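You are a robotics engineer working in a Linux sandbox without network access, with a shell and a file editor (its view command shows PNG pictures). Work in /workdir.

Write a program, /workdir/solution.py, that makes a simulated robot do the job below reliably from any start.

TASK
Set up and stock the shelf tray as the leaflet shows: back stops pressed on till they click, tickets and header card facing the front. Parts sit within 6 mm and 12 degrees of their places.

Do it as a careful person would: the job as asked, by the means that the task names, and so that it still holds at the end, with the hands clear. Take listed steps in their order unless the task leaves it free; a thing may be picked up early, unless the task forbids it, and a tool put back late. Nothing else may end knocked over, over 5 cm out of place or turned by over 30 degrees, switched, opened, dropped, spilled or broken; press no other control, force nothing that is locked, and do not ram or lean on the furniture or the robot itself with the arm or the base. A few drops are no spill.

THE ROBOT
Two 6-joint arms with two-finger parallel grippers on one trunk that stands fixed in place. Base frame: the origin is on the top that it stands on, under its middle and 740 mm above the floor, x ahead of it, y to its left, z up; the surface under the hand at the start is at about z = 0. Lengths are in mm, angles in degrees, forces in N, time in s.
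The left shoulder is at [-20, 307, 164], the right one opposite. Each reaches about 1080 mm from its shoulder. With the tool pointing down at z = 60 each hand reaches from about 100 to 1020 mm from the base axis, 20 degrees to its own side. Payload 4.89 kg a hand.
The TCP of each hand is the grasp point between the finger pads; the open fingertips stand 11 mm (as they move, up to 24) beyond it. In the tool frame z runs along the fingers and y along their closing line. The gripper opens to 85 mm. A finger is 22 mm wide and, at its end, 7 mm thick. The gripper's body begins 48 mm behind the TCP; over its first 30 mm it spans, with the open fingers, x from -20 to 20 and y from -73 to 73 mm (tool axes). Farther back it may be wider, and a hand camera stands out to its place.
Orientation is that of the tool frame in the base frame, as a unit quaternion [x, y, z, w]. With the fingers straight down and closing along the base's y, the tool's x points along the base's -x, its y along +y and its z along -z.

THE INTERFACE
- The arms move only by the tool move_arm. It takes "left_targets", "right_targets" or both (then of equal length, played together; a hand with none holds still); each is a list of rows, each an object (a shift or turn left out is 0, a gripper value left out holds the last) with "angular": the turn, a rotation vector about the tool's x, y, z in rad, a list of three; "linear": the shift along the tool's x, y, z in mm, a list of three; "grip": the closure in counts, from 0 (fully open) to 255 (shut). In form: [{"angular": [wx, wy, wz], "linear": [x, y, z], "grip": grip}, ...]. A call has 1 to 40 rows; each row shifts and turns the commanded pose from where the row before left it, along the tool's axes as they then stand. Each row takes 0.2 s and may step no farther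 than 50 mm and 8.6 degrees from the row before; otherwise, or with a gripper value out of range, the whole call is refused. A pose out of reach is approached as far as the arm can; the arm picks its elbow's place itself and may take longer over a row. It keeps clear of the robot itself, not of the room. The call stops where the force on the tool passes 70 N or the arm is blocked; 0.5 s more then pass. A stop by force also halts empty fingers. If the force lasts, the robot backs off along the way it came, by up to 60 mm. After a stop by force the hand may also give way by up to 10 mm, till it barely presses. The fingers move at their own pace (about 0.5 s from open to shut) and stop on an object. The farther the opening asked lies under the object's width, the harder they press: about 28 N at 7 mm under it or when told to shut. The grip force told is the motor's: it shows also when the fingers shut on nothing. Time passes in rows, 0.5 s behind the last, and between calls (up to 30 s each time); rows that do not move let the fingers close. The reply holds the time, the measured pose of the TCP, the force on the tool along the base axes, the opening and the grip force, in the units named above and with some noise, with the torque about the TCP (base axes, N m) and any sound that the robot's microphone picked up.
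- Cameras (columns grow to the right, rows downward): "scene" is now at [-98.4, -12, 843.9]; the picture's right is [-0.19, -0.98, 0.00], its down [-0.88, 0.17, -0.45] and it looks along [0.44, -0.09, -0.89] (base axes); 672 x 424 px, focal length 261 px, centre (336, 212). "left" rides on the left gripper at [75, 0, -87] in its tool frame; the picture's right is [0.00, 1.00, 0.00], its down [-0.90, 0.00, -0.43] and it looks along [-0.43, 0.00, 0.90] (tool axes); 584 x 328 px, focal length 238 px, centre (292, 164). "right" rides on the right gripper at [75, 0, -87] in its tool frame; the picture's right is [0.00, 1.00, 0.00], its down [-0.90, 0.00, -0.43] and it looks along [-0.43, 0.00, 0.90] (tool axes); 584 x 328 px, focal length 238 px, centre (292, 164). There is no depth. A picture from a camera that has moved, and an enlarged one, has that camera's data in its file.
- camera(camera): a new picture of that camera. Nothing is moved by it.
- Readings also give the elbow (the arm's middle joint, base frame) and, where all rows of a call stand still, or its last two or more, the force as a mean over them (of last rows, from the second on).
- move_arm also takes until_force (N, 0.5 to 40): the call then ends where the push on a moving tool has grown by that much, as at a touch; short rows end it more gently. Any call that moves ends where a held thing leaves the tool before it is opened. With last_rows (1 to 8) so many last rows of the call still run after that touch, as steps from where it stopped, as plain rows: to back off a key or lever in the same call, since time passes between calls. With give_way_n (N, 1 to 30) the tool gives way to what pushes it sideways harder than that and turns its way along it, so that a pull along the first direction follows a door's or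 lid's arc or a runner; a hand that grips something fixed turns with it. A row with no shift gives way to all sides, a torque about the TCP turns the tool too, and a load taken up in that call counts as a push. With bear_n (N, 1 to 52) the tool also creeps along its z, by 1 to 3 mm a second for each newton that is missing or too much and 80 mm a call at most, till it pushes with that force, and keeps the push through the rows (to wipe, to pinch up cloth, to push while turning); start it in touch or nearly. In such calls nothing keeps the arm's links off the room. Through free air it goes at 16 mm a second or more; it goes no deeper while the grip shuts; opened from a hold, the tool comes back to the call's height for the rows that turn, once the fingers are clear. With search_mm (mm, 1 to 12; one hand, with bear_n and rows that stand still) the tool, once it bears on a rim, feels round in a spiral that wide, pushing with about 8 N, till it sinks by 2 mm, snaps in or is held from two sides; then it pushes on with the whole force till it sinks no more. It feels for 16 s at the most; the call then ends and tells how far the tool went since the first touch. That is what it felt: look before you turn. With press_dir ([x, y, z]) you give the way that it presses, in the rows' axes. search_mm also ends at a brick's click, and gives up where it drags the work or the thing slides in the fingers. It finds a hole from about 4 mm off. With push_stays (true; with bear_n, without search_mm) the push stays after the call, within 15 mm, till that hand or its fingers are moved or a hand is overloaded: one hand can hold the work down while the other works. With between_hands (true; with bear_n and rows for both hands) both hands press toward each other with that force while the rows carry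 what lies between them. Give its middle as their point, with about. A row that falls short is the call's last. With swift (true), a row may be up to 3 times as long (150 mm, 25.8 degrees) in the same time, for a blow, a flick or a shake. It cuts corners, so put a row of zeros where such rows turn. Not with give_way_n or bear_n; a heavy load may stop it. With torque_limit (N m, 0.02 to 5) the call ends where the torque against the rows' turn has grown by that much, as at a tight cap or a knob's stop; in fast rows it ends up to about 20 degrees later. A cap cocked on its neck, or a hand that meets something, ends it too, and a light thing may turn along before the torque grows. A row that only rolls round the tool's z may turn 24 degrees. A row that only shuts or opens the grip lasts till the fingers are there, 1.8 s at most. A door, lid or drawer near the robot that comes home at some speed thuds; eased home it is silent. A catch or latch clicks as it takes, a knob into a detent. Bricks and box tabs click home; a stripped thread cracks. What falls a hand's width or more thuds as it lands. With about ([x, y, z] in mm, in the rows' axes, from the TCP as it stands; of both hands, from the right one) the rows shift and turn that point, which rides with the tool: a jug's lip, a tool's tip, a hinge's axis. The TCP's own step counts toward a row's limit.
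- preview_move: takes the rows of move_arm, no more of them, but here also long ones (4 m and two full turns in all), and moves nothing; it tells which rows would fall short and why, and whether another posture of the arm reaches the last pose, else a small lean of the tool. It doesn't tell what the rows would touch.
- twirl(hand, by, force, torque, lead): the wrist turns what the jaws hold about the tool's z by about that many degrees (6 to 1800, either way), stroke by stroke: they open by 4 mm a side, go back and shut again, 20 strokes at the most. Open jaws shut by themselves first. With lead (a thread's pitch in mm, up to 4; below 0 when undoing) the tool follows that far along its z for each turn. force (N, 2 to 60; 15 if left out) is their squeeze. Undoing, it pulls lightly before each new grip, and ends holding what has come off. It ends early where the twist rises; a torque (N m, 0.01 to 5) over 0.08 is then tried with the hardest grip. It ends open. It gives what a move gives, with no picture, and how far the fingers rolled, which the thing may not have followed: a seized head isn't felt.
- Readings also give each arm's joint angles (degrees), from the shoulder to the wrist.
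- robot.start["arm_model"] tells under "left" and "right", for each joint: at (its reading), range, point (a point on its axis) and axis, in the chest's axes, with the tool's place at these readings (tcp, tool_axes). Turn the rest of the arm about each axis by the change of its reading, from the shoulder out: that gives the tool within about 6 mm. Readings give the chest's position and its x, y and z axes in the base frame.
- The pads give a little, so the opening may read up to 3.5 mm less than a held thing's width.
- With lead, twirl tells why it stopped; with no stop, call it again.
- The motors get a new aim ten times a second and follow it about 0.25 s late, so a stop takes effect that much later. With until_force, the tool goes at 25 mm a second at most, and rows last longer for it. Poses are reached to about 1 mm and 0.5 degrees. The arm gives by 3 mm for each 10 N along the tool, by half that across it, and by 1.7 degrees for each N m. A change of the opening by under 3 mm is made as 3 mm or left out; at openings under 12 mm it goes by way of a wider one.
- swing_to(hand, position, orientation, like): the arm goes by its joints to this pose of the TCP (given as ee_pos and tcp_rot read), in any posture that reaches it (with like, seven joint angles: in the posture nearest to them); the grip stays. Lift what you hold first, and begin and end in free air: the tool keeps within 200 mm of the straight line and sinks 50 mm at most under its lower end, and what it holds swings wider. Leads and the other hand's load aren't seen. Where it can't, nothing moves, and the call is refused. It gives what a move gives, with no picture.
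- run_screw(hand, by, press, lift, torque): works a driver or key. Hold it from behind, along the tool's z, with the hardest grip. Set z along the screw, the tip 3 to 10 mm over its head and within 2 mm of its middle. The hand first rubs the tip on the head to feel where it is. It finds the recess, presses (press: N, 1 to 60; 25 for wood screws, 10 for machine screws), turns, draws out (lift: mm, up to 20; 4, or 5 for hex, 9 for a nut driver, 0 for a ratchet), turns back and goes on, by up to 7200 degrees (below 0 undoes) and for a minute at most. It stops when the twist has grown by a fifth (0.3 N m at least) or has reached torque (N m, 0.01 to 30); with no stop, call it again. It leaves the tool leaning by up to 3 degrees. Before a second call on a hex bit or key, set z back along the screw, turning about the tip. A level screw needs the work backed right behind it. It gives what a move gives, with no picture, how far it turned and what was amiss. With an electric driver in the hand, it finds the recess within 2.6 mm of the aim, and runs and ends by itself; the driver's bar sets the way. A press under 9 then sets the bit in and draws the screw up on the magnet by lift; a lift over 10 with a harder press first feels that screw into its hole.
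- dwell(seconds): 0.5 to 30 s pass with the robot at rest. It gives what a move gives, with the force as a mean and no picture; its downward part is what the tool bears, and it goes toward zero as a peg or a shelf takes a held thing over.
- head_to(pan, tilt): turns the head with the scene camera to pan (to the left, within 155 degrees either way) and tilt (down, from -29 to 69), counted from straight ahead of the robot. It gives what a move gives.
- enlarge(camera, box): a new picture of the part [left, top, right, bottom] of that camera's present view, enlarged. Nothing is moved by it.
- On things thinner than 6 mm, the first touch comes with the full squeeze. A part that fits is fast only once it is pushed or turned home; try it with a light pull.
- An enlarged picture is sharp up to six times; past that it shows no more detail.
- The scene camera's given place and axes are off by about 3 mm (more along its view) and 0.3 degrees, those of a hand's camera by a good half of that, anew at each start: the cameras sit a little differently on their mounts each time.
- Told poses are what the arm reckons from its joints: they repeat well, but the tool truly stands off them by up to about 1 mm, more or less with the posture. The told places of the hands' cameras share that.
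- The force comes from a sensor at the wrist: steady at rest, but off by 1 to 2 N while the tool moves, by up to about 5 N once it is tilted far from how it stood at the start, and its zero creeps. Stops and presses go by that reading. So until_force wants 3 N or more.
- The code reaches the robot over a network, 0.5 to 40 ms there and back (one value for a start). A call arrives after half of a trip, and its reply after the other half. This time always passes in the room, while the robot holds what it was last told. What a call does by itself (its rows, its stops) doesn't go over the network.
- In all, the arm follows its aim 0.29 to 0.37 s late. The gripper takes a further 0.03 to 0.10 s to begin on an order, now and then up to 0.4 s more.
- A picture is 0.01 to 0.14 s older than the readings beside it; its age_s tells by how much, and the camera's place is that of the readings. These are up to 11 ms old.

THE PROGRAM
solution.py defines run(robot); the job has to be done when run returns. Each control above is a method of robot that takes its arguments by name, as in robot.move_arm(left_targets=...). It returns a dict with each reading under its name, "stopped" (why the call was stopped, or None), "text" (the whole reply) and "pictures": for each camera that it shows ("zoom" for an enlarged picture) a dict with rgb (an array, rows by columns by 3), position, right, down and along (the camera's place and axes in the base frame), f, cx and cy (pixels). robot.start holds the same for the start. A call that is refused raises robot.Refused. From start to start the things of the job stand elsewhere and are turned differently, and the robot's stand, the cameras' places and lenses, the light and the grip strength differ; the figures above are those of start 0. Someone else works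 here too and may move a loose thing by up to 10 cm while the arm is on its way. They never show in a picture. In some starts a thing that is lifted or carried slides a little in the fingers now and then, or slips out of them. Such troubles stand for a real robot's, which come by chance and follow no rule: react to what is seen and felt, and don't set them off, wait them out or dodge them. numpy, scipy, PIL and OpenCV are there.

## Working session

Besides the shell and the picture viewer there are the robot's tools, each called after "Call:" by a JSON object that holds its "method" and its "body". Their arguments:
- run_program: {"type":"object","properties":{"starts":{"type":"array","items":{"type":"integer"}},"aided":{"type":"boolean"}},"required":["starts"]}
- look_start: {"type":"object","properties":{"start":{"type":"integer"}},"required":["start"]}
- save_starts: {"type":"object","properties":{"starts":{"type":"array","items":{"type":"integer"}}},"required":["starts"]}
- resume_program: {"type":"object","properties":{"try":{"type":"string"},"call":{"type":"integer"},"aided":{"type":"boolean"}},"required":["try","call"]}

Start 0 reads:
t: 0.0
left_ee_pos: [473.2, -35.9, 287.3]
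left_tcp_rot: [0.0, 1.0, 0.0, 0.0]
left_force: [0.0, 0.0, 0.0]
left_torque: [0.0, 0.0, 0.0]
left_finger_gap: 85.2
left_grasp_force: 0.0
left_joint angles: [35.2, 15.2, 0.0, 81.4, 96.6, 90.0, 35.2]
left_elbow: [147.1, 350.0, 573.9]
right_ee_pos: [350.3, -897.6, 349.7]
right_tcp_rot: [0.0, 1.0, 0.0, 0.0]
right_force: [0.0, 0.0, 0.0]
right_torque: [0.0, 0.0, 0.0]
right_finger_gap: 85.2
right_grasp_force: 0.0
right_joint angles: [-72.6, 6.9, 0.0, 82.3, 89.1, 90.0, -72.6]
right_elbow: [82.2, -466.1, 586.1]
chest position: [-0.0, -0.3, 164.0]
chest axes: [[1.0, -0.0002, 0.0], [0.0002, 1.0, 0.0], [0.0, 0.0, 1.0]]
head pan, tilt: [-11.1, 63.3]
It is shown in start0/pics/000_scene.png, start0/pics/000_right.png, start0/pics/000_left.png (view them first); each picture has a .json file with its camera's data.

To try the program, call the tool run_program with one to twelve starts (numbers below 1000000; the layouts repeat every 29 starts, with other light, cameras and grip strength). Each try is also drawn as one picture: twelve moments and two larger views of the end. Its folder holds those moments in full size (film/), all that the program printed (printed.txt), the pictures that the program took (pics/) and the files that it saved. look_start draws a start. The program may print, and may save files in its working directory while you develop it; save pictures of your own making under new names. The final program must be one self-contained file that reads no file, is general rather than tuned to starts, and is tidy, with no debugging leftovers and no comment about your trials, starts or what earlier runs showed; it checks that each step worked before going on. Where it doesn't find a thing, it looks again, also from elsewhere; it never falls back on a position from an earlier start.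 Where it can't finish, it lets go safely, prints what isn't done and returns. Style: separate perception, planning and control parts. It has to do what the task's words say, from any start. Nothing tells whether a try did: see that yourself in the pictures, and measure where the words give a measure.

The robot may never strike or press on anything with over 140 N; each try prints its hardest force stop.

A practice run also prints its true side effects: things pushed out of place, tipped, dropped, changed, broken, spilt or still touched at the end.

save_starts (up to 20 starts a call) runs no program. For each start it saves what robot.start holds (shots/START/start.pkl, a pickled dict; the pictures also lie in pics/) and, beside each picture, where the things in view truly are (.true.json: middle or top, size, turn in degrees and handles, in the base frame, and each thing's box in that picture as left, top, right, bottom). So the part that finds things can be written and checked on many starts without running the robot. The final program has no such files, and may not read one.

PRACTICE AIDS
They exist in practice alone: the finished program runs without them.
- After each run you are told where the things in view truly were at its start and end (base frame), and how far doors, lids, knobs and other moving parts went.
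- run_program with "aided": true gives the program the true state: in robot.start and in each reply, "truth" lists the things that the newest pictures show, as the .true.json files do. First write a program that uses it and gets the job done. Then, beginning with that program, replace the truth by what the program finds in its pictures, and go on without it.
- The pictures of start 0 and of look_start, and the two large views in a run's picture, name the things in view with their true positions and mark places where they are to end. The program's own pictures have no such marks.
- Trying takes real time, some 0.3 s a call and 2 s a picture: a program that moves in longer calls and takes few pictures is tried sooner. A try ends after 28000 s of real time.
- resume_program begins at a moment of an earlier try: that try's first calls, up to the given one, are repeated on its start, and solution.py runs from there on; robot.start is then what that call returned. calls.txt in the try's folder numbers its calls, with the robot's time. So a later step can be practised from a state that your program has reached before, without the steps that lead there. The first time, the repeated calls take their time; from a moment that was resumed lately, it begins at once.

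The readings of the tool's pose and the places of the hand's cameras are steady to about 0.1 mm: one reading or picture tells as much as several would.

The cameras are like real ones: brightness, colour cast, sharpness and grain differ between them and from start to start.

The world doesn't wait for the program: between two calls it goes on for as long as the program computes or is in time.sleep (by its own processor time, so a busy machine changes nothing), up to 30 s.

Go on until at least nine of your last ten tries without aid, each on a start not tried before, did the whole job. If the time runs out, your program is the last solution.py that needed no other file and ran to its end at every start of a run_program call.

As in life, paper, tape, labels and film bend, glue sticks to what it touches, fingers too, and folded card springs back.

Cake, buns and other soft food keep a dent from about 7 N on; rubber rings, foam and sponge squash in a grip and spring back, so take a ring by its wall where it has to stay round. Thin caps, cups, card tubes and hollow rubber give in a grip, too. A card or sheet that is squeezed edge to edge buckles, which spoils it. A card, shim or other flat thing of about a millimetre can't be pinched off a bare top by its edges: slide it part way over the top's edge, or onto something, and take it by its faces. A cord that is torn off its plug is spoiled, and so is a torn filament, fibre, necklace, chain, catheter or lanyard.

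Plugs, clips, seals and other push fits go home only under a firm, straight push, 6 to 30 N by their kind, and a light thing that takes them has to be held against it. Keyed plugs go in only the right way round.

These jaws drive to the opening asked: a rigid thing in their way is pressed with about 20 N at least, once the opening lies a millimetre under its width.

```bash
cd /workdir; ls -laR . | head -50; nproc; free -g; python3 -c "import cv2, scipy, numpy; print(cv2.__version__, scipy.__version__, numpy.__version__)"; python3 --version
```

```text
.:
total 16
drwxr-xr-x  4 agent agent 4096 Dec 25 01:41 .
drwxr-xr-x 22 root  root  4096 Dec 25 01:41 ..
drwxr-xr-x  2 agent agent 4096 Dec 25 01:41 pics
drwxr-xr-x  3 agent agent 4096 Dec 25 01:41 start0

./pics:
total 8
drwxr-xr-x 2 agent agent 4096 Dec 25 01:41 .
drwxr-xr-x 4 agent agent 4096 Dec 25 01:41 ..

./start0:
total 12
drwxr-xr-x 3 agent agent 4096 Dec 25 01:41 .
drwxr-xr-x 4 agent agent 4096 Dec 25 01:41 ..
drwxr-xr-x 2 agent agent 4096 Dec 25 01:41 pics

./start0/pics:
total 900
drwxr-xr-x 2 agent agent   4096 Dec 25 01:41 .
drwxr-xr-x 3 agent agent   4096 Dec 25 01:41 ..
-rw-r--r-- 1 agent agent    192 Jan  1  1970 000_left.json
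-rw-r--r-- 1 agent agent 243546 Jan  1  1970 000_left.png
-rw-r--r-- 1 agent agent    195 Jan  1  1970 000_right.json
-rw-r--r-- 1 agent agent 250171 Jan  1  1970 000_right.png
-rw-r--r-- 1 agent agent    196 Jan  1  1970 000_scene.json
-rw-r--r-- 1 agent agent 398879 Jan  1  1970 000_scene.png
2
               total        used        free      shared  buff/cache   available
Mem:               3           0           3           0           0           3
Swap:              0           0           0
4.12.0 1.16.1 2.3.5
Python 3.13.15
```

View /workdir/start0/pics/000_scene.png

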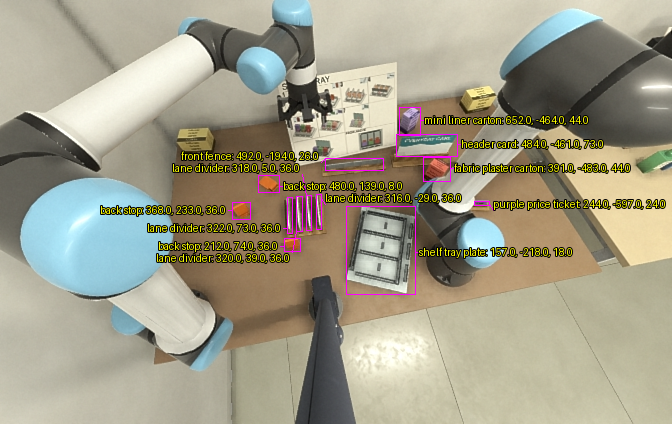

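View /workdir/start0/pics/000_left.png

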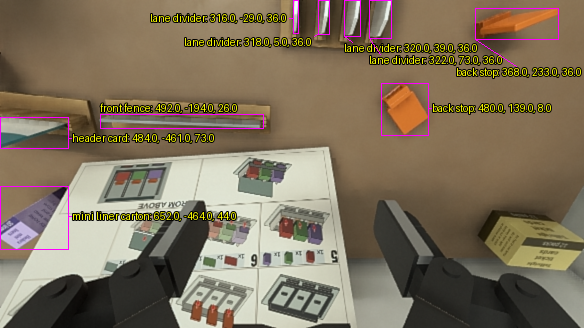

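View /workdir/start0/pics/000_right.png

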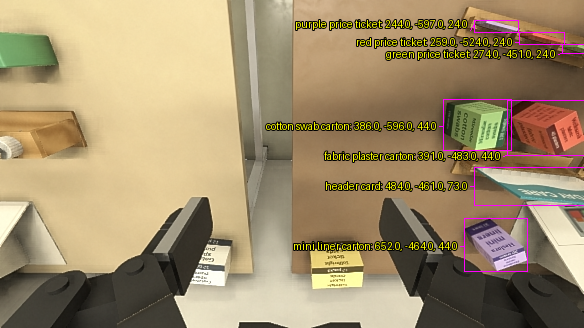

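Call:
{"method": "save_starts", "body": {"starts": [0,1,2,3,4,5,6,7,8,9,10,11,12,13,14,15,16,17,18,19]}}

```text
shots/0: start.pkl, pics/000_scene.true.json, pics/000_right.true.json, pics/000_left.true.json
shots/1: start.pkl, pics/000_scene.true.json, pics/000_right.true.json, pics/000_left.true.json
shots/2: start.pkl, pics/000_scene.true.json, pics/000_right.true.json, pics/000_left.true.json
shots/3: start.pkl, pics/000_scene.true.json, pics/000_right.true.json, pics/000_left.true.json
shots/4: start.pkl, pics/000_scene.true.json, pics/000_right.true.json, pics/000_left.true.json
shots/5: start.pkl, pics/000_scene.true.json, pics/000_right.true.json, pics/000_left.true.json
shots/6: start.pkl, pics/000_scene.true.json, pics/000_right.true.json, pics/000_left.true.json
shots/7: start.pkl, pics/000_scene.true.json, pics/000_right.true.json, pics/000_left.true.json
shots/8: start.pkl, pics/000_scene.true.json, pics/000_right.true.json, pics/000_left.true.json
shots/9: start.pkl, pics/000_scene.true.json, pics/000_right.true.json, pics/000_left.true.json
shots/10: start.pkl, pics/000_scene.true.json, pics/000_right.true.json, pics/000_left.true.json
shots/11: start.pkl, pics/000_scene.true.json, pics/000_right.true.json, pics/000_left.true.json
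shots/12: start.pkl, pics/000_scene.true.json, pics/000_right.true.json, pics/000_left.true.json
shots/13: start.pkl, pics/000_scene.true.json, pics/000_right.true.json, pics/000_left.true.json
shots/14: start.pkl, pics/000_scene.true.json, pics/000_right.true.json, pics/000_left.true.json
shots/15: start.pkl, pics/000_scene.true.json, pics/000_right.true.json, pics/000_left.true.json
shots/16: start.pkl, pics/000_scene.true.json, pics/000_right.true.json, pics/000_left.true.json
shots/17: start.pkl, pics/000_scene.true.json, pics/000_right.true.json, pics/000_left.true.json
shots/18: start.pkl, pics/000_scene.true.json, pics/000_right.true.json, pics/000_left.true.json
shots/19: start.pkl, pics/000_scene.true.json, pics/000_right.true.json, pics/000_left.true.json
```

Call:
{"method": "look_start", "body": {"start": 1}}

```text
t: 0.0
left_ee_pos: [644.5, 240.2, 267.2]
left_tcp_rot: [0.0, 1.0, -0.001, 0.0]
left_force: [0.0, 0.0, 0.0]
left_torque: [0.0, 0.0, 0.0]
left_finger_gap: 85.1
left_grasp_force: 0.0
left_joint angles: [4.4, 15.0, 0.0, 84.6, 99.6, 89.9, 4.5]
left_elbow: [168.9, 404.9, 574.9]
right_ee_pos: [483.1, -286.4, 275.9]
right_tcp_rot: [0.0, 1.0, 0.0, 0.001]
right_force: [0.0, 0.0, 0.0]
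right_torque: [0.0, 0.0, 0.0]
right_finger_gap: 85.1
right_grasp_force: 0.0
right_joint angles: [-0.1, -8.6, 0.0, 108.4, 99.8, 90.0, -0.1]
right_elbow: [-4.0, -413.0, 583.9]
chest position: [0.1, -0.0, 164.1]
chest axes: [[1.0, 0.0, 0.0], [0.0, 1.0, 0.0], [0.0, 0.0, 1.0]]
head pan, tilt: [-11.2, 60.0]
pictures: runs/002_start1/pics/000_scene.png, runs/002_start1/pics/000_right.png, runs/002_start1/pics/000_left.png
```

```bash
cd /workdir; cat start0/pics/*.json; echo; find . -type f | head -40
```

```text
{"position": [397.9, -35.8, 374.8], "right": [-0.0004, 1.0, -0.0015], "down": [0.903, 0.0011, 0.4295], "along": [0.4295, -0.0012, -0.903], "f": 237.7, "cx": 292.0, "cy": 164.0, "age_s": 0.017}{"position": [274.5, -897.7, 437.0], "right": [-0.0005, 1.0, -0.0007], "down": [0.9028, 0.0007, 0.4301], "along": [0.4301, -0.0004, -0.9028], "f": 237.7, "cx": 292.0, "cy": 164.0, "age_s": 0.039}{"position": [-98.4, -12.0, 843.9], "right": [-0.1921, -0.9814, 0.0], "down": [-0.8765, 0.1716, -0.4497], "along": [0.4413, -0.0864, -0.8932], "f": 260.7, "cx": 336.0, "cy": 212.0, "age_s": 0.033}
./shots/3/start.pkl
./shots/3/pics/000_scene.png
./shots/3/pics/000_left.json
./shots/3/pics/000_left.png
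./shots/3/pics/000_scene.json
./shots/3/pics/000_scene.true.json
./shots/3/pics/000_right.true.json
./shots/3/pics/000_right.png
./shots/3/pics/000_left.true.json
./shots/3/pics/000_right.json
./shots/8/start.pkl
./shots/8/pics/000_scene.png
./shots/8/pics/000_left.json
./shots/8/pics/000_left.png
./shots/8/pics/000_scene.json
./shots/8/pics/000_scene.true.json
./shots/8/pics/000_right.true.json
./shots/8/pics/000_right.png
./shots/8/pics/000_left.true.json
./shots/8/pics/000_right.json
./shots/5/start.pkl
./shots/5/pics/000_scene.png
./shots/5/pics/000_left.json
./shots/5/pics/000_left.png
./shots/5/pics/000_scene.json
./shots/5/pics/000_scene.true.json
./shots/5/pics/000_right.true.json
./shots/5/pics/000_right.png
./shots/5/pics/000_left.true.json
./shots/5/pics/000_right.json
./shots/17/start.pkl
./shots/17/pics/000_scene.png
./shots/17/pics/000_left.json
./shots/17/pics/000_left.png
./shots/17/pics/000_scene.json
./shots/17/pics/000_scene.true.json
./shots/17/pics/000_right.true.json
./shots/17/pics/000_right.png
./shots/17/pics/000_left.true.json
./shots/17/pics/000_right.json
```

Call:
{"method": "save_starts", "body": {"starts": [20,21,22,23,24,25,26,27,28]}}

```text
shots/20: start.pkl, pics/000_scene.true.json, pics/000_right.true.json, pics/000_left.true.json
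shots/21: start.pkl, pics/000_scene.true.json, pics/000_right.true.json, pics/000_left.true.json
shots/22: start.pkl, pics/000_scene.true.json, pics/000_right.true.json, pics/000_left.true.json
shots/23: start.pkl, pics/000_scene.true.json, pics/000_right.true.json, pics/000_left.true.json
shots/24: start.pkl, pics/000_scene.true.json, pics/000_right.true.json, pics/000_left.true.json
shots/25: start.pkl, pics/000_scene.true.json, pics/000_right.true.json, pics/000_left.true.json
shots/26: start.pkl, pics/000_scene.true.json, pics/000_right.true.json, pics/000_left.true.json
shots/27: start.pkl, pics/000_scene.true.json, pics/000_right.true.json, pics/000_left.true.json
shots/28: start.pkl, pics/000_scene.true.json, pics/000_right.true.json, pics/000_left.true.json
```

```bash
cd /workdir; cat shots/0/pics/000_scene.true.json; echo; python3 -c "
import pickle
d=pickle.load(open('shots/0/start.pkl','rb'))
for k,v in d.items():
    if k=='pictures':
        for c,p in v.items(): print(c,{a:(b if a!='rgb' else b.shape) for a,b in p.items()})
    else: print(k,':',v)
"
```

```text
{"time_s": 0.0, "things": [{"name": "shelf tray plate", "centre": [157.0, -218.0, 18.0], "size": [270.0, 190.0, 36.0], "yaw": -24.0, "tilt": 0, "foot_top_z": [0.0, 36.0], "box": [346, 206, 415, 294]}, {"name": "lane divider", "centre": [316.0, -29.0, 36.0], "size": [120.0, 4.0, 55.0], "yaw": -3.0, "tilt": 0, "foot_top_z": [8.0, 63.0], "box": [316, 194, 321, 229]}, {"name": "lane divider", "centre": [318.0, 5.0, 36.0], "size": [120.0, 4.0, 55.0], "yaw": -3.0, "tilt": 0, "foot_top_z": [8.0, 63.0], "box": [306, 195, 311, 230]}, {"name": "lane divider", "centre": [320.0, 39.0, 36.0], "size": [120.0, 4.0, 55.0], "yaw": -3.0, "tilt": 0, "foot_top_z": [8.0, 63.0], "box": [296, 196, 302, 231]}, {"name":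 "lane divider", "centre": [322.0, 73.0, 36.0], "size": [120.0, 4.0, 55.0], "yaw": -3.0, "tilt": 0, "foot_top_z": [8.0, 63.0], "box": [287, 197, 292, 233]}, {"name": "front fence", "centre": [492.0, -194.0, 26.0], "size": [226.0, 4.0, 36.0], "yaw": -92.0, "tilt": 0, "foot_top_z": [8.0, 44.0], "box": [325, 158, 383, 170]}, {"name": "header card", "centre": [484.0, -461.0, 73.0], "size": [200.0, 4.0, 130.0], "yaw": -96.0, "tilt": 0, "foot_top_z": [8.0, 138.0], "box": [396, 134, 457, 156]}, {"name": "mini liner carton", "centre": [652.0, -464.0, 44.0], "size": [58.0, 42.0, 88.0], "yaw": -58.0, "tilt": 0, "foot_top_z": [0.0, 88.0], "box": [399, 107, 420, 135]}, {"name": "purple price ticket", "centre": [244.0, -597.0, 24.0], "size": [50.0, 4.0, 32.0], "yaw": -102.0, "tilt": 0, "foot_top_z": [8.0, 40.0], "box": [474, 201, 489, 205]}, {"name": "cotton swab carton", "centre": [386.0, -596.0, 44.0], "size": [58.0, 42.0, 88.0], "yaw": -171.0, "tilt": 0, "foot_top_z": [0.0, 88.0]}, {"name": "green price ticket", "centre": [274.0, -451.0, 24.0], "size": [50.0, 4.0, 32.0], "yaw": -102.0, "tilt": 0, "foot_top_z": [8.0, 40.0]}, {"name": "fabric plaster carton", "centre": [391.0, -483.0, 44.0], "size": [58.0, 42.0, 88.0], "yaw": 39.0, "tilt": 0, "foot_top_z": [0.0, 88.0], "box": [423, 157, 450, 181]}, {"name": "red price ticket", "centre": [259.0, -524.0, 24.0], "size": [50.0, 4.0, 32.0], "yaw": -102.0, "tilt": 0, "foot_top_z": [8.0, 40.0]}, {"name": "back stop", "centre": [212.0, 74.0, 36.0], "size": [44.0, 20.0, 72.0], "yaw": -88.0, "tilt": 0, "foot_top_z": [0.0, 72.0], "box": [284, 238, 300, 251]}, {"name": "back stop", "centre": [368.0, 233.0, 36.0], "size": [44.0, 20.0, 72.0], "yaw": -69.0, "tilt": 0, "foot_top_z": [0.0, 72.0], "box": [232, 202, 250, 219]}, {"name": "back stop", "centre":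 [480.0, 139.0, 8.0], "size": [44.0, 20.0, 72.0], "yaw": 132.0, "tilt": 96, "foot_top_z": [-6.0, 22.0], "box": [258, 175, 279, 192]}]}
stopped : None
text : t: 0.0
left_ee_pos: [473.2, -35.9, 287.3]
left_tcp_rot: [0.0, 1.0, 0.0, 0.0]
left_force: [0.0, 0.0, 0.0]
left_torque: [0.0, 0.0, 0.0]
left_finger_gap: 85.2
left_grasp_force: 0.0
left_joint angles: [35.2, 15.2, 0.0, 81.4, 96.6, 90.0, 35.2]
left_elbow: [147.1, 350.0, 573.9]
right_ee_pos: [350.3, -897.6, 349.7]
right_tcp_rot: [0.0, 1.0, 0.0, 0.0]
right_force: [0.0, 0.0, 0.0]
right_torque: [0.0, 0.0, 0.0]
right_finger_gap: 85.2
right_grasp_force: 0.0
right_joint angles: [-72.6, 6.9, 0.0, 82.3, 89.1, 90.0, -72.6]
right_elbow: [82.2, -466.1, 586.1]
chest position: [-0.0, -0.3, 164.0]
chest axes: [[1.0, -0.0002, 0.0], [0.0002, 1.0, 0.0], [0.0, 0.0, 1.0]]
head pan, tilt: [-11.1, 63.3]
t : 0.0
left_ee_pos : [473.2, -35.9, 287.3]
left_tcp_rot : [0.0, 1.0, 0.0, 0.0]
left_force : [0.0, 0.0, 0.0]
left_torque : [0.0, 0.0, 0.0]
left_finger_gap : 85.2
left_grasp_force : 0.0
left_joint angles : [35.2, 15.2, 0.0, 81.4, 96.6, 90.0, 35.2]
left_elbow : [147.1, 350.0, 573.9]
right_ee_pos : [350.3, -897.6, 349.7]
right_tcp_rot : [0.0, 1.0, 0.0, 0.0]
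right_force : [0.0, 0.0, 0.0]
right_torque : [0.0, 0.0, 0.0]
right_finger_gap : 85.2
right_grasp_force : 0.0
right_joint angles : [-72.6, 6.9, 0.0, 82.3, 89.1, 90.0, -72.6]
right_elbow : [82.2, -466.1, 586.1]
chest position : [-0.0, -0.3, 164.0]
chest axes : [[1.0, -0.0002, 0.0], [0.0002, 1.0, 0.0], [0.0, 0.0, 1.0]]
head pan, tilt : [-11.1, 63.3]
scene {'position': array([-98.4, -12. , 843.9]), 'right': array([-0.1921, -0.9814,  0.    ]), 'down': array([-0.8765,  0.1716, -0.4497]), 'along': array([ 0.4413, -0.0864, -0.8932]), 'f': 260.7, 'cx': 336.0, 'cy': 212.0, 'age_s': 0.033, 'rgb': (424, 672, 3)}
right {'position': array([ 274.5, -897.7,  437. ]), 'right': array([-5.e-04,  1.e+00, -7.e-04]), 'down': array([9.028e-01, 7.000e-04, 4.301e-01]), 'along': array([ 4.301e-01, -4.000e-04, -9.028e-01]), 'f': 237.7, 'cx': 292.0, 'cy': 164.0, 'age_s': 0.039, 'rgb': (328, 584, 3)}
left {'position': array([397.9, -35.8, 374.8]), 'right': array([-4.0e-04,  1.0e+00, -1.5e-03]), 'down': array([0.903 , 0.0011, 0.4295]), 'along': array([ 0.4295, -0.0012, -0.903 ]), 'f': 237.7, 'cx': 292.0, 'cy': 164.0, 'age_s': 0.017, 'rgb': (328, 584, 3)}
arm_model : {'left': {'at': [35.24, 15.16, 0.0, 81.42, 96.57, 89.98, 35.22], 'range': [[-170.0, 170.0], [-95.0, 112.0], [0.0, 0.0], [2.0, 164.0], [-66.0, 273.0], [-170.0, 170.0], [-175.0, 175.0]], 'point': [[60.0, 420.0, 0.0], [-19.6, 307.3, 0.0], [-19.6, 307.3, 0.0], [146.7, 350.2, 410.2], [464.8, 125.5, 365.3], [391.5, 21.7, 365.3], [473.2, -36.0, 265.3]], 'axis': [[0.0, 0.0, -1.0], [0.577, 0.8168, 0.0], [0.0, 0.0, 0.0], [0.577, 0.8168, 0.0], [-0.577, -0.8168, 0.0], [0.8168, -0.577, -0.0001], [0.0003, 0.0002, 1.0]], 'slides': [False, False, False, False, False, False, False], 'tcp': [473.1, -36.0, 123.3], 'tool_axes': [[-1.0, 0.0003, 0.0003], [0.0003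, 1.0, -0.0002], [-0.0003, -0.0002, -1.0]]}, 'right': {'at': [-72.57, 6.86, 0.0, 82.28, 89.14, 89.97, -72.58], 'range': [[-170.0, 170.0], [-95.0, 112.0], [0.0, 0.0], [2.0, 164.0], [-66.0, 273.0], [-170.0, 170.0], [-175.0, 175.0]], 'point': [[60.0, -420.0, 0.0], [191.7, -378.7, 0.0], [191.7, -378.7, 0.0], [81.9, -466.3, 422.0], [199.3, -840.3, 427.9], [320.4, -802.3, 427.9], [350.4, -897.7, 327.9]], 'axis': [[0.0, 0.0, 1.0], [0.9541, 0.2995, 0.0], [0.0, 0.0, 0.0], [0.9541, 0.2995, 0.0], [-0.9541, -0.2995, 0.0], [-0.2995, 0.9541, 0.0], [0.0004, 0.0001, -1.0]], 'slides': [False, False, False, False, False, False, False], 'tcp': [350.5, -897.7, 185.8], 'tool_axes': [[-1.0, -0.0001, -0.0004], [-0.0001, 1.0, 0.0001], [0.0004, 0.0001, -1.0]]}}
```

View /workdir/runs/002_start1/pics/000_scene.png

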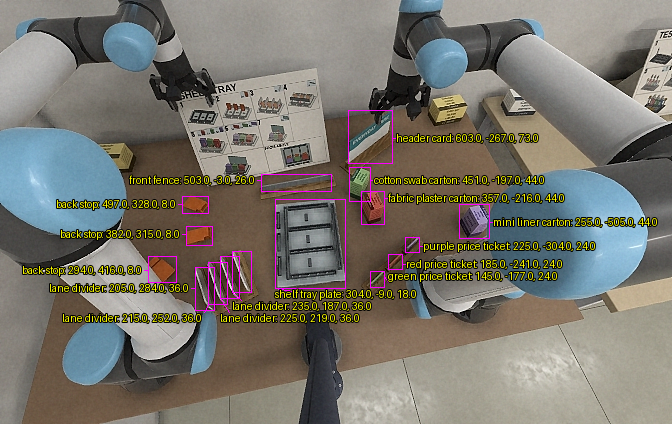

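```bash
cd /workdir; cat > lay.py <<'E'
import json,pickle,sys
for s in range(29):
    th={}
    for c in ['scene','left','right']:
        for t in json.load(open(f'shots/{s}/pics/000_{c}.true.json'))['things']:
            th[(t['name'],tuple(t['centre']))]=t
    d=pickle.load(open(f'shots/{s}/start.pkl','rb'))
    print('==',s,d['left_ee_pos'],d['right_ee_pos'],d['head pan, tilt'],d['scene']['position'] if 'scene' in d else d['pictures']['scene']['position'], d['pictures']['scene']['f'],d['pictures']['left']['f'])
    o=[]
    for k,t in sorted(th.items()):
        n=t['name']
        o.append(f"{''.join(w[0] for w in n.split())}:{int(t['centre'][0])},{int(t['centre'][1])},{int(t['centre'][2])}@{int(t['yaw'])}"+(f"t{t['tilt']}" if t['tilt'] else ''))
    print(' '.join(o))
E
python3 lay.py; python3 - <<'E'
import json
S=set()
for s in range(29):
    for t in json.load(open(f'/workdir/shots/{s}/pics/000_scene.true.json'))['things']:
        S.add((t['name'],tuple(t['size'])))
for x in sorted(S): print(x)
E
```

```text
== 0 [473.2, -35.9, 287.3] [350.3, -897.6, 349.7] [-11.1, 63.3] [-98.4 -12.  843.9] 260.7 237.7
bs:212,74,36@-88 bs:368,233,36@-69 bs:480,139,8@132t96 csc:386,-596,44@-171 fpc:391,-483,44@39 ff:492,-194,26@-92 gpt:274,-451,24@-102 hc:484,-461,73@-96 ld:316,-29,36@-3 ld:318,5,36@-3 ld:320,39,36@-3 ld:322,73,36@-3 mlc:652,-464,44@-58 ppt:244,-597,24@-102 rpt:259,-524,24@-102 stp:157,-218,18@-24
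== 1 [644.5, 240.2, 267.2] [483.1, -286.4, 275.9] [-11.2, 60.0] [-94.5 -12.9 847.6] 306.4 237.7
bs:294,416,8@-46t96 bs:382,315,8@-177t96 bs:497,328,8@146t96 csc:451,-197,44@142 fpc:357,-216,44@-172 ff:503,-3,26@-88 gpt:145,-177,24@-58 hc:603,-267,73@-57 ld:205,284,36@17 ld:215,252,36@17 ld:225,219,36@17 ld:235,187,36@17 mlc:255,-505,44@4 ppt:225,-304,24@-58 rpt:185,-241,24@-58 stp:304,-9,18@176
== 2 [644.5, 56.3, 241.5] [486.9, -431.0, 326.5] [-9.7, 59.5] [-93.7 -11.3 848.2] 327.2 237.7
bs:234,259,36@-104 bs:243,326,36@-63 bs:416,347,36@-80 ch:471,-409,20@-93 csc:383,-408,44@-27 fpc:383,-252,44@46 fh:488,-91,10@-90 ff:488,-91,26@-90 gpt:243,-283,24@-107 hc:471,-409,73@-93 ld:357,268,36@5 ld:360,234,36@5 ld:363,200,36@5 ld:366,167,36@5 stl:645,15,133@-95 stp:328,-50,18@-90
== 3 [470.9, -60.0, 268.3] [252.2, -295.4, 331.7] [-15.6, 62.8] [-98.9 -17.1 844.5] 295.8 237.7
bs:95,148,8@-164t96 bs:418,284,36@-71 bs:422,179,36@-103 csc:391,-554,44@-155 fpc:170,-321,44@-147 ff:482,-55,26@-101 gpt:277,-358,24@-94 hc:525,-422,73@-99 ld:301,105,36@-1 ld:302,139,36@-1 ld:302,173,36@-1 ld:302,207,36@-1 mlc:187,-494,44@-66 ppt:266,-508,24@-94 rpt:272,-433,24@-94 stp:257,-105,18@-49
== 4 [637.7, 487.0, 288.4] [554.4, -85.6, 318.9] [13.1, 64.1] [-99.7  14.1 843. ] 307.0 237.7
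bs:269,394,36@-66 bs:566,343,8@-6t96 csc:157,-60,44@20 fpc:345,-185,44@-120 ff:481,49,26@-87 gpt:271,-146,24@-100 hc:492,-211,73@-113 ld:384,358,36@1 ld:384,392,36@1 ld:385,290,36@1 ld:385,324,36@1 mlc:127,-288,44@91 ppt:245,-294,24@-100 rpt:258,-220,24@-100 stl:682,57,133@-90 stp:328,100,18@-90
== 5 [579.7, 329.2, 290.2] [531.8, -178.4, 292.9] [7.9, 61.4] [-95.6   9.  845.9] 259.8 237.7
bs:356,390,36@-68 bs:554,488,8@149t96 csc:307,-347,44@-87 fpc:373,-117,44@-141 ff:488,151,26@-93 gpt:104,-109,24@-74 hc:622,-156,73@-101 ld:199,358,36@26 ld:214,328,36@26 ld:229,297,36@26 ld:244,267,36@26 mlc:508,-195,44@134 ppt:144,-254,24@-74 rpt:124,-182,24@-74 stl:670,203,133@-93 stp:284,66,18@174
== 6 [570.4, 237.7, 280.8] [592.3, -184.5, 329.0] [7.1, 63.8] [-98.3   7.6 843.3] 269.3 237.7
bs:344,450,36@-72 bs:367,322,36@-127 bs:502,447,8@102t96 csc:579,-286,44@130 fpc:197,-285,44@-144 ff:496,19,26@-100 gpt:284,-202,24@-92 hc:404,-289,73@-98 ld:223,367,36@8 ld:228,334,36@8 ld:232,300,36@8 ld:237,266,36@8 mlc:86,-65,44@-134 ppt:278,-352,24@-92 rpt:281,-277,24@-92 stp:295,49,18@73
== 7 [387.9, -9.8, 343.1] [551.0, -529.2, 315.6] [-8.9, 61.6] [-96.  -10.  845.7] 341.3 237.7
bs:172,237,36@-121 bs:255,270,36@-67 bs:434,316,36@-93 ch:498,-439,20@-96 fpc:321,-328,44@122 fh:494,-117,10@-97 ff:494,-117,26@-97 hc:498,-439,73@-96 ld:367,196,36@20 ld:379,164,36@20 ld:390,132,36@20 ld:402,100,36@20 mlc:360,-422,44@161 ppt:187,-496,24@-109 stp:285,-96,18@13 tcb:723,-700,38@-86
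== 8 [321.4, 771.2, 246.4] [474.6, 3.1, 282.2] [12.6, 63.0] [-98.5  13.8 844.1] 256.1 237.7
bs:192,551,8@29t96 bs:306,569,36@-55 bs:399,601,36@-64 csc:102,-140,44@100 fpc:364,-28,44@17 ff:477,164,26@-86 gpt:241,-25,24@-76 hc:477,-136,73@-80 ld:413,505,36@2 ld:415,471,36@2 ld:416,437,36@2 ld:418,403,36@2 mlc:56,104,44@90 ppt:276,-171,24@-76 rpt:259,-98,24@-76 stp:267,193,18@-30
== 9 [556.8, 66.3, 280.5] [519.1, -484.0, 332.0] [-5.3, 62.5] [-96.6  -5.9 844.6] 330.2 237.7
bs:131,264,36@-69 bs:274,276,36@-112 bs:366,330,8@121t96 ch:513,-424,20@-77 csc:348,-366,44@-80 fpc:150,-83,44@-13 fh:493,-166,10@-92 ff:493,-166,26@-92 hc:513,-424,73@-77 ld:272,95,36@-2 ld:273,129,36@-2 ld:274,163,36@-2 ld:276,197,36@-2 mlc:147,-207,44@-85 stl:663,-72,133@-96 stp:328,-100,18@-90
== 10 [546.3, 128.2, 313.7] [617.4, -485.6, 272.1] [1.9, 63.9] [-97.9   2.1 843.2] 304.7 237.7
bs:219,386,8@-179t96 bs:391,271,8@175t96 bs:417,365,8@169t96 csc:-3,-235,44@-178 fpc:318,-264,44@23 ff:434,-10,26@-88 gpt:240,-193,24@-102 hc:435,-275,73@-79 ld:141,278,36@21 ld:154,247,36@21 ld:166,215,36@21 ld:178,183,36@21 mlc:28,-113,44@-98 rpt:224,-266,24@-102 stp:240,16,18@-3 tcb:673,-600,38@-86
== 11 [571.7, 246.1, 268.5] [529.4, -186.2, 343.5] [-0.5, 61.4] [-9.500e+01 -6.000e-01  8.459e+02] 276.8 237.7
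bs:240,348,36@-93 bs:368,456,36@-53 bs:473,316,8@-159t96 csc:360,-259,44@-76 fpc:205,-374,44@-97 ff:475,77,26@-102 gpt:288,-93,24@-88 hc:456,-303,73@-80 ld:345,346,36@2 ld:347,312,36@2 ld:348,278,36@2 ld:350,244,36@2 mlc:559,-327,44@68 ppt:294,-243,24@-88 rpt:291,-168,24@-88 stp:272,65,18@-178
== 12 [472.7, -41.8, 255.7] [350.2, -896.3, 272.0] [-20.8, 59.9] [-97.5 -23.7 847.7] 336.6 237.7
bs:147,71,36@-130 bs:259,211,36@-121 bs:440,125,36@-45 csc:405,-653,44@-131 fpc:117,-601,44@125 ff:457,-279,26@-94 hc:571,-476,73@-109 ld:267,119,36@6 ld:271,85,36@6 ld:275,52,36@6 ld:278,18,36@6 mlc:421,-560,44@-180 ppt:278,-587,24@-91 rpt:279,-512,24@-91 stl:659,-123,133@-92 stp:250,-204,18@118
== 13 [210.7, 786.1, 247.2] [386.4, 41.1, 342.3] [21.2, 62.7] [-100.8   22.9  844.5] 267.0 237.7
bs:171,598,8@156t96 bs:243,565,36@-126 bs:396,584,8@-95t96 csc:165,-16,44@178 fpc:149,108,44@-37 ff:490,168,26@-93 gpt:267,-17,24@-82 hc:418,-176,73@-75 ld:250,377,36@-4 ld:253,411,36@-4 ld:255,445,36@-4 ld:257,479,36@-4 mlc:367,9,44@175 ppt:288,-166,24@-82 rpt:278,-91,24@-82 stp:328,200,18@-90
== 14 [582.7, 500.2, 279.0] [473.9, -18.0, 338.0] [17.3, 65.7] [-102.8   17.8  841.3] 272.5 237.7
csc:83,-83,44@178 fpc:631,-126,44@-8 fh:473,84,10@-87 ff:473,84,26@-87 gpt:274,-97,24@-93 hc:450,-217,73@-90 ld:261,294,36@-8 ld:265,328,36@-8 ld:270,362,36@-8 ld:275,395,36@-8 mlc:359,-170,44@-81 ppt:266,-247,24@-93 rpt:270,-172,24@-93 stl:618,156,133@-90 stp:328,100,18@-90 tcb:713,700,38@-97
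== 15 [557.4, 63.5, 320.6] [591.8, -503.1, 332.0] [-12.4, 60.7] [-95.6 -14.1 846.8] 251.6 237.7
bs:216,293,36@-76 bs:342,319,8@63t96 bs:347,187,36@-113 csc:618,-342,44@-171 fpc:375,-342,44@-91 fh:474,-28,10@-84 ff:474,-28,26@-84 gpt:256,-286,24@-92 hc:469,-381,73@-81 ld:213,213,36@7 ld:217,179,36@7 ld:222,146,36@7 ld:226,112,36@7 mlc:60,-216,44@163 stl:674,-33,133@-94 stp:275,-67,18@8
== 16 [546.9, 122.8, 328.5] [653.5, -282.2, 272.1] [-1.0, 61.4] [-95.   -1.2 845.9] 314.1 237.7
bs:124,333,36@-131 bs:191,320,36@-80 bs:372,407,36@-47 csc:445,-369,44@-15 fpc:383,-218,44@101 ff:477,-6,26@-94 gpt:257,-249,24@-92 hc:588,-272,73@-83 ld:330,270,36@1 ld:330,304,36@1 ld:331,202,36@1 ld:331,236,36@1 mlc:125,-112,44@-112 rpt:254,-324,24@-92 stl:631,173,133@-87 stp:328,0,18@-90
== 17 [547.7, 122.8, 346.3] [615.6, -373.8, 315.3] [-2.5, 59.2] [-92.6  -3.  848.5] 332.8 237.7
bs:194,323,36@-117 bs:229,411,8@-131t96 bs:453,416,36@-50 csc:401,-451,44@99 fpc:342,-277,44@-171 ff:473,-6,26@-99 gpt:272,-225,24@-91 hc:539,-287,73@-120 ld:395,181,36@-17 ld:405,213,36@-17 ld:415,246,36@-17 ld:425,278,36@-17 ppt:269,-374,24@-91 rpt:270,-299,24@-91 stl:667,74,133@-95 stp:309,-28,18@92
== 18 [557.5, 64.6, 300.7] [582.2, -403.4, 268.3] [-7.7, 63.0] [-97.5  -8.5 844.1] 293.5 237.7
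bs:145,280,8@-46t96 bs:305,422,36@-116 bs:387,343,36@-110 csc:394,-491,44@-103 fpc:171,-138,44@145 ff:463,-17,26@-91 gpt:269,-259,24@-105 hc:478,-297,73@-108 ld:340,181,36@-1 ld:340,215,36@-1 ld:341,249,36@-1 ld:342,283,36@-1 mlc:355,-262,44@164 rpt:249,-331,24@-105 stl:637,66,133@-84 stp:328,0,18@-90
== 19 [259.0, 771.9, 273.0] [474.2, -15.1, 286.5] [15.3, 59.8] [-95.5  17.7 847.8] 257.1 237.7
bs:138,580,36@-87 bs:349,607,36@-114 bs:452,514,8@148t96 csc:237,-281,44@42 fpc:177,-136,44@161 ff:483,243,26@-106 gpt:268,-37,24@-91 hc:518,-117,73@-87 ld:271,403,36@-23 ld:284,434,36@-23 ld:297,465,36@-23 ld:310,497,36@-23 mlc:378,-92,44@155 ppt:265,-187,24@-91 rpt:267,-112,24@-91 stp:262,182,18@80
== 20 [660.2, 360.7, 286.6] [547.0, -127.5, 249.8] [7.6, 65.5] [-99.3   8.1 838.9] 300.5 237.7
bs:428,520,8@105t96 ch:407,-214,20@-109 csc:565,-213,44@-179 fpc:91,-138,44@-157 ff:518,91,26@-90 gpt:276,-135,24@-89 hc:407,-214,73@-109 ld:407,384,36@18 ld:417,352,36@18 ld:428,320,36@18 ld:438,287,36@18 mlc:347,-417,44@-109 ppt:277,-285,24@-89 rpt:276,-210,24@-89 stl:674,204,133@-86 stp:298,49,18@-10
== 21 [225.6, 783.9, 317.1] [555.1, -80.8, 304.1] [16.4, 60.9] [-97.   18.6 846.5] 323.7 237.7
bs:149,538,36@-81 bs:290,528,36@-97 bs:413,585,36@-93 csc:229,-303,44@16 fpc:622,19,44@-16 ff:481,225,26@-96 gpt:285,-39,24@-74 hc:448,-173,73@-80 ld:395,508,36@4 ld:397,474,36@4 ld:400,440,36@4 ld:402,406,36@4 mlc:167,112,44@157 ppt:326,-183,24@-74 rpt:306,-111,24@-74 stp:328,200,18@-90
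== 22 [548.8, 117.4, 325.7] [505.0, -357.3, 281.1] [-4.8, 61.0] [-93.9  -5.6 844.9] 320.3 237.7
bs:332,303,36@-63 bs:388,415,8@28t96 bs:555,369,8@-117t96 csc:306,-459,44@-46 fpc:556,-229,44@152 ff:472,-1,26@-93 gpt:188,-135,24@-92 hc:452,-274,73@-91 ld:205,295,36@8 ld:210,262,36@8 ld:215,228,36@8 ld:219,194,36@8 mlc:323,-209,44@52 rpt:186,-210,24@-92 stl:627,79,133@-88 stp:328,0,18@-90
== 23 [607.0, 278.3, 246.0] [638.9, -276.6, 240.8] [6.3, 61.9] [-95.2   7.2 843.9] 266.8 237.7
bs:371,440,8@168t96 bs:503,421,8@-46t96 csc:329,-342,44@131 fpc:341,-74,44@-112 ff:422,-5,26@-86 gpt:180,-93,24@-75 hc:433,-259,73@-91 ld:285,248,36@0 ld:285,282,36@0 ld:285,316,36@0 ld:285,350,36@0 mlc:637,-181,44@116 ppt:220,-238,24@-75 rpt:200,-166,24@-75 stl:607,100,133@-95 stp:229,104,18@-175
== 24 [579.0, 204.6, 271.9] [570.1, -334.1, 268.5] [9.0, 64.8] [-99.7   9.5 842.2] 313.1 237.7
bs:305,471,36@-129 bs:490,304,36@-110 csc:480,-392,44@-7 fpc:516,-234,44@79 ff:478,93,26@-96 gpt:231,-151,24@-88 hc:380,-284,73@-92 ld:324,328,36@11 ld:330,294,36@11 ld:337,261,36@11 ld:344,228,36@11 mlc:412,-102,44@-61 ppt:235,-300,24@-88 rpt:233,-226,24@-88 stl:658,126,133@-83 stp:274,64,18@-178
== 25 [558.5, 53.8, 301.3] [425.4, -445.8, 307.0] [-20.4, 60.8] [-98.4 -22.9 846.6] 276.1 237.7
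bs:142,234,36@-96 bs:273,262,36@-98 bs:462,228,8@102t96 ch:610,-278,20@-122 csc:420,-464,44@35 fpc:348,-344,44@-139 fh:477,-91,10@-93 ff:477,-91,26@-93 hc:610,-278,73@-122 ld:256,98,36@-2 ld:258,132,36@-2 ld:259,165,36@-2 ld:261,199,36@-2 mlc:299,-609,44@122 stl:646,68,133@-83 stp:258,-97,18@-82
== 26 [393.2, 475.5, 343.1] [560.5, 5.3, 310.0] [20.5, 64.6] [-102.6   21.4  842.4] 254.6 237.7
bs:304,633,36@-110 bs:466,515,8@-70t96 ch:528,-74,20@-88 csc:431,-90,44@-111 fpc:104,-8,44@128 ff:458,188,26@-90 gpt:289,-53,24@-94 hc:528,-74,73@-88 ld:313,399,36@0 ld:313,433,36@0 ld:313,467,36@0 ld:313,501,36@0 mlc:192,-180,44@-133 ppt:278,-203,24@-94 rpt:284,-128,24@-94 stp:222,199,18@147
== 27 [556.5, 66.5, 324.5] [566.3, -397.7, 245.2] [2.0, 63.7] [-97.8   2.2 843.3] 327.9 237.7
bs:201,376,36@-102 bs:286,386,36@-116 bs:400,351,36@-104 ch:483,-309,20@-94 csc:290,-433,44@-123 fpc:583,-270,44@-162 ff:459,-49,26@-89 gpt:212,-227,24@-99 hc:483,-309,73@-94 ld:289,249,36@0 ld:289,283,36@0 ld:289,317,36@0 ld:290,215,36@0 mlc:332,-276,44@12 stl:637,71,133@-87 stp:228,-12,18@-156
== 28 [532.4, 177.9, 270.0] [566.3, -244.0, 294.8] [-5.4, 62.7] [-96.8  -6.  844.5] 267.4 237.7
bs:196,426,36@-104 bs:308,391,36@-104 bs:414,377,8@17t96 csc:139,-186,44@-115 fpc:551,-209,44@-20 ff:428,-35,26@-88 gpt:287,-187,24@-110 hc:396,-294,73@-76 ld:294,258,36@12 ld:301,225,36@12 ld:308,191,36@12 ld:314,158,36@12 ppt:236,-328,24@-110 rpt:262,-257,24@-110 stl:606,135,133@-82 stp:212,8,18@-2
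('back stop', (44.0, 20.0, 72.0))
('card holder', (225.0, 60.0, 40.0))
('cotton swab carton', (58.0, 42.0, 88.0))
('fabric plaster carton', (58.0, 42.0, 88.0))
('fence holder', (250.0, 45.0, 20.0))
('front fence', (226.0, 4.0, 36.0))
('green price ticket', (50.0, 4.0, 32.0))
('header card', (200.0, 4.0, 130.0))
('lane divider', (120.0, 4.0, 55.0))
('mini liner carton', (58.0, 42.0, 88.0))
('purple price ticket', (50.0, 4.0, 32.0))
('red price ticket', (50.0, 4.0, 32.0))
('shelf tray leaflet', (420.0, 193.0, 265.0))
('shelf tray plate', (270.0, 190.0, 36.0))
('ticket card box', (110.0, 65.0, 75.0))
```

```bash
cd /workdir; cat > solution.py <<'E'
import numpy as np
from PIL import Image
def run(robot):
    print([a for a in dir(robot) if not a.startswith('_')])
    print(robot.start.keys())
    for t in robot.start.get('truth',[]): print(t)
    r=robot.enlarge(camera='scene',box=[170,60,340,190])
    print(r['text'], r['pictures'].keys(), {k:(v if k!='rgb' else v.shape) for k,v in r['pictures']['zoom'].items()})
    r=robot.move_arm(left_targets=[{'linear':[20,40,0]}]*5,right_targets=[{'linear':[0,-40,0]}]*5)
    print(r['text'], r['pictures'].keys())
    r=robot.enlarge(camera='scene',box=[170,60,260,130])
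    r=robot.enlarge(camera='scene',box=[245,60,335,130])
    r=robot.enlarge(camera='scene',box=[170,115,260,185])
    r=robot.enlarge(camera='scene',box=[245,115,335,185])
    r=robot.enlarge(camera='scene',box=[260,190,360,300])
    r=robot.enlarge(camera='scene',box=[140,180,270,320])
    r=robot.enlarge(camera='scene',box=[340,100,500,300])
    r=robot.camera(camera='left')
    print(r['text'], r['pictures'].keys())
    for t in r.get('truth',[]): print(t)
E
```

```text
(no output)
```

Call:
{"method": "run_program", "body": {"starts": [1], "aided": true}}

```text
start 1: the program ran to its end; ended at 2 s after 10 calls; force stops 0; side effects: none; picture: runs/004_start1/film.png
truly, at the start (base frame, mm): shelf tray plate middle [304.0, -9.0, 18.0], turned 176.0 degrees; lane divider middle [235.0, 187.0, 36.0], turned 17.0 degrees; lane divider middle [225.0, 219.0, 36.0], turned 17.0 degrees; lane divider middle [215.0, 252.0, 36.0], turned 17.0 degrees; lane divider middle [205.0, 284.0, 36.0], turned 17.0 degrees; front fence middle [503.0, -3.0, 26.0], turned -88.0 degrees; header card middle [603.0, -267.0, 73.0], turned -57.0 degrees; mini liner carton middle [255.0, -505.0, 44.0], turned 4.0 degrees; purple price ticket middle [225.0, -304.0, 24.0], turned -58.0 degrees; cotton swab carton middle [451.0, -197.0, 44.0], turned 142.0 degrees; green price ticket middle [145.0, -177.0, 24.0], turned -58.0 degrees; fabric plaster carton middle [357.0, -216.0, 44.0], turned -172.0 degrees; red price ticket middle [185.0, -241.0, 24.0], turned -58.0 degrees; back stop middle [294.0, 416.0, 8.0], turned -46.0 degrees; back stop middle [382.0, 315.0, 8.0], turned -177.0 degrees; back stop middle [497.0, 328.0, 8.0], turned 146.0 degrees
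truly, at the end (base frame, mm): shelf tray plate middle [304.0, -9.0, 18.0], turned 176.0 degrees; lane divider middle [235.0, 187.0, 36.0], turned 17.0 degrees; lane divider middle [225.0, 219.0, 36.0], turned 17.0 degrees; lane divider middle [215.0, 252.0, 36.0], turned 17.0 degrees; lane divider middle [205.0, 284.0, 36.0], turned 17.0 degrees; front fence middle [503.0, -3.0, 26.0], turned -88.0 degrees; header card middle [603.0, -267.0, 73.0], turned -57.0 degrees; purple price ticket middle [225.0, -304.0, 24.0], turned -58.0 degrees; cotton swab carton middle [451.0, -197.0, 44.0], turned 142.0 degrees; green price ticket middle [145.0, -177.0, 24.0], turned -58.0 degrees; fabric plaster carton middle [357.0, -216.0, 44.0], turned -172.0 degrees; red price ticket middle [185.0, -241.0, 24.0], turned -58.0 degrees; back stop middle [294.0, 416.0, 8.0], turned -46.0 degrees; back stop middle [382.0, 315.0, 8.0], turned -177.0 degrees; back stop middle [497.0, 328.0, 8.0], turned 146.0 degrees; ticket card box middle [713.0, 600.0, 38.0], turned -97.0 degrees
he tool's z of: [150.0, -190.0]
right joints allow a turn about the tool's z of: [200.0, -140.0]
chest position: [0.1, -0.0, 164.1]
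chest axes: [[1.0, 0.0001, 0.0], [-0.0001, 1.0, 0.0], [0.0, 0.0, 1.0]]
head pan, tilt: [-11.2, 60.0] dict_keys([])
taken dict_keys(['left'])
{'name': 'shelf tray plate', 'centre': [304.0, -9.0, 18.0], 'size': [270.0, 190.0, 36.0], 'yaw': 176.0, 'tilt': 0, 'foot_top_z': [0.0, 36.0]}
{'name': 'lane divider', 'centre': [235.0, 187.0, 36.0], 'size': [120.0, 4.0, 55.0], 'yaw': 17.0, 'tilt': 0, 'foot_top_z': [8.0, 63.0]}
{'name': 'lane divider', 'centre': [225.0, 219.0, 36.0], 'size': [120.0, 4.0, 55.0], 'yaw': 17.0, 'tilt': 0, 'foot_top_z': [8.0, 63.0]}
{'name': 'lane divider', 'centre': [215.0, 252.0, 36.0], 'size': [120.0, 4.0, 55.0], 'yaw': 17.0, 'tilt': 0, 'foot_top_z': [8.0, 63.0]}
{'name': 'lane divider', 'centre': [205.0, 284.0, 36.0], 'size': [120.0, 4.0, 55.0], 'yaw': 17.0, 'tilt': 0, 'foot_top_z': [8.0, 63.0]}
{'name': 'front fence', 'centre': [503.0, -3.0, 26.0], 'size': [226.0, 4.0, 36.0], 'yaw': -88.0, 'tilt': 0, 'foot_top_z': [8.0, 44.0]}
{'name': 'header card', 'centre': [603.0, -267.0, 73.0], 'size': [200.0, 4.0, 130.0], 'yaw': -57.0, 'tilt': 0, 'foot_top_z': [8.0, 138.0]}
{'name': 'mini liner carton', 'centre': [255.0, -505.0, 44.0], 'size': [58.0, 42.0, 88.0], 'yaw': 4.0, 'tilt': 0, 'foot_top_z': [0.0, 88.0]}
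{'name': 'purple price ticket', 'centre': [225.0, -304.0, 24.0], 'size': [50.0, 4.0, 32.0], 'yaw': -58.0, 'tilt': 0, 'foot_top_z': [8.0, 40.0]}
{'name': 'cotton swab carton', 'centre': [451.0, -197.0, 44.0], 'size': [58.0, 42.0, 88.0], 'yaw': 142.0, 'tilt': 0, 'foot_top_z': [0.0, 88.0]}
{'name': 'green price ticket', 'centre': [145.0, -177.0, 24.0], 'size': [50.0, 4.0, 32.0], 'yaw': -58.0, 'tilt': 0, 'foot_top_z': [8.0, 40.0]}
{'name': 'fabric plaster carton', 'centre': [357.0, -216.0, 44.0], 'size': [58.0, 42.0, 88.0], 'yaw': -172.0, 'tilt': 0, 'foot_top_z': [0.0, 88.0]}
{'name': 'red price ticket', 'centre': [185.0, -241.0, 24.0], 'size': [50.0, 4.0, 32.0], 'yaw': -58.0, 'tilt': 0, 'foot_top_z': [8.0, 40.0]}
{'name': 'back stop', 'centre': [294.0, 416.0, 8.0], 'size': [44.0, 20.0, 72.0], 'yaw': -46.0, 'tilt': 96, 'foot_top_z': [-6.0, 22.0]}
{'name': 'back stop', 'centre': [382.0, 315.0, 8.0], 'size': [44.0, 20.0, 72.0], 'yaw': -177.0, 'tilt': 96, 'foot_top_z': [-6.0, 22.0]}
{'name': 'back stop', 'centre': [497.0, 328.0, 8.0], 'size': [44.0, 20.0, 72.0], 'yaw': 146.0, 'tilt': 96, 'foot_top_z': [-6.0, 22.0]}
```

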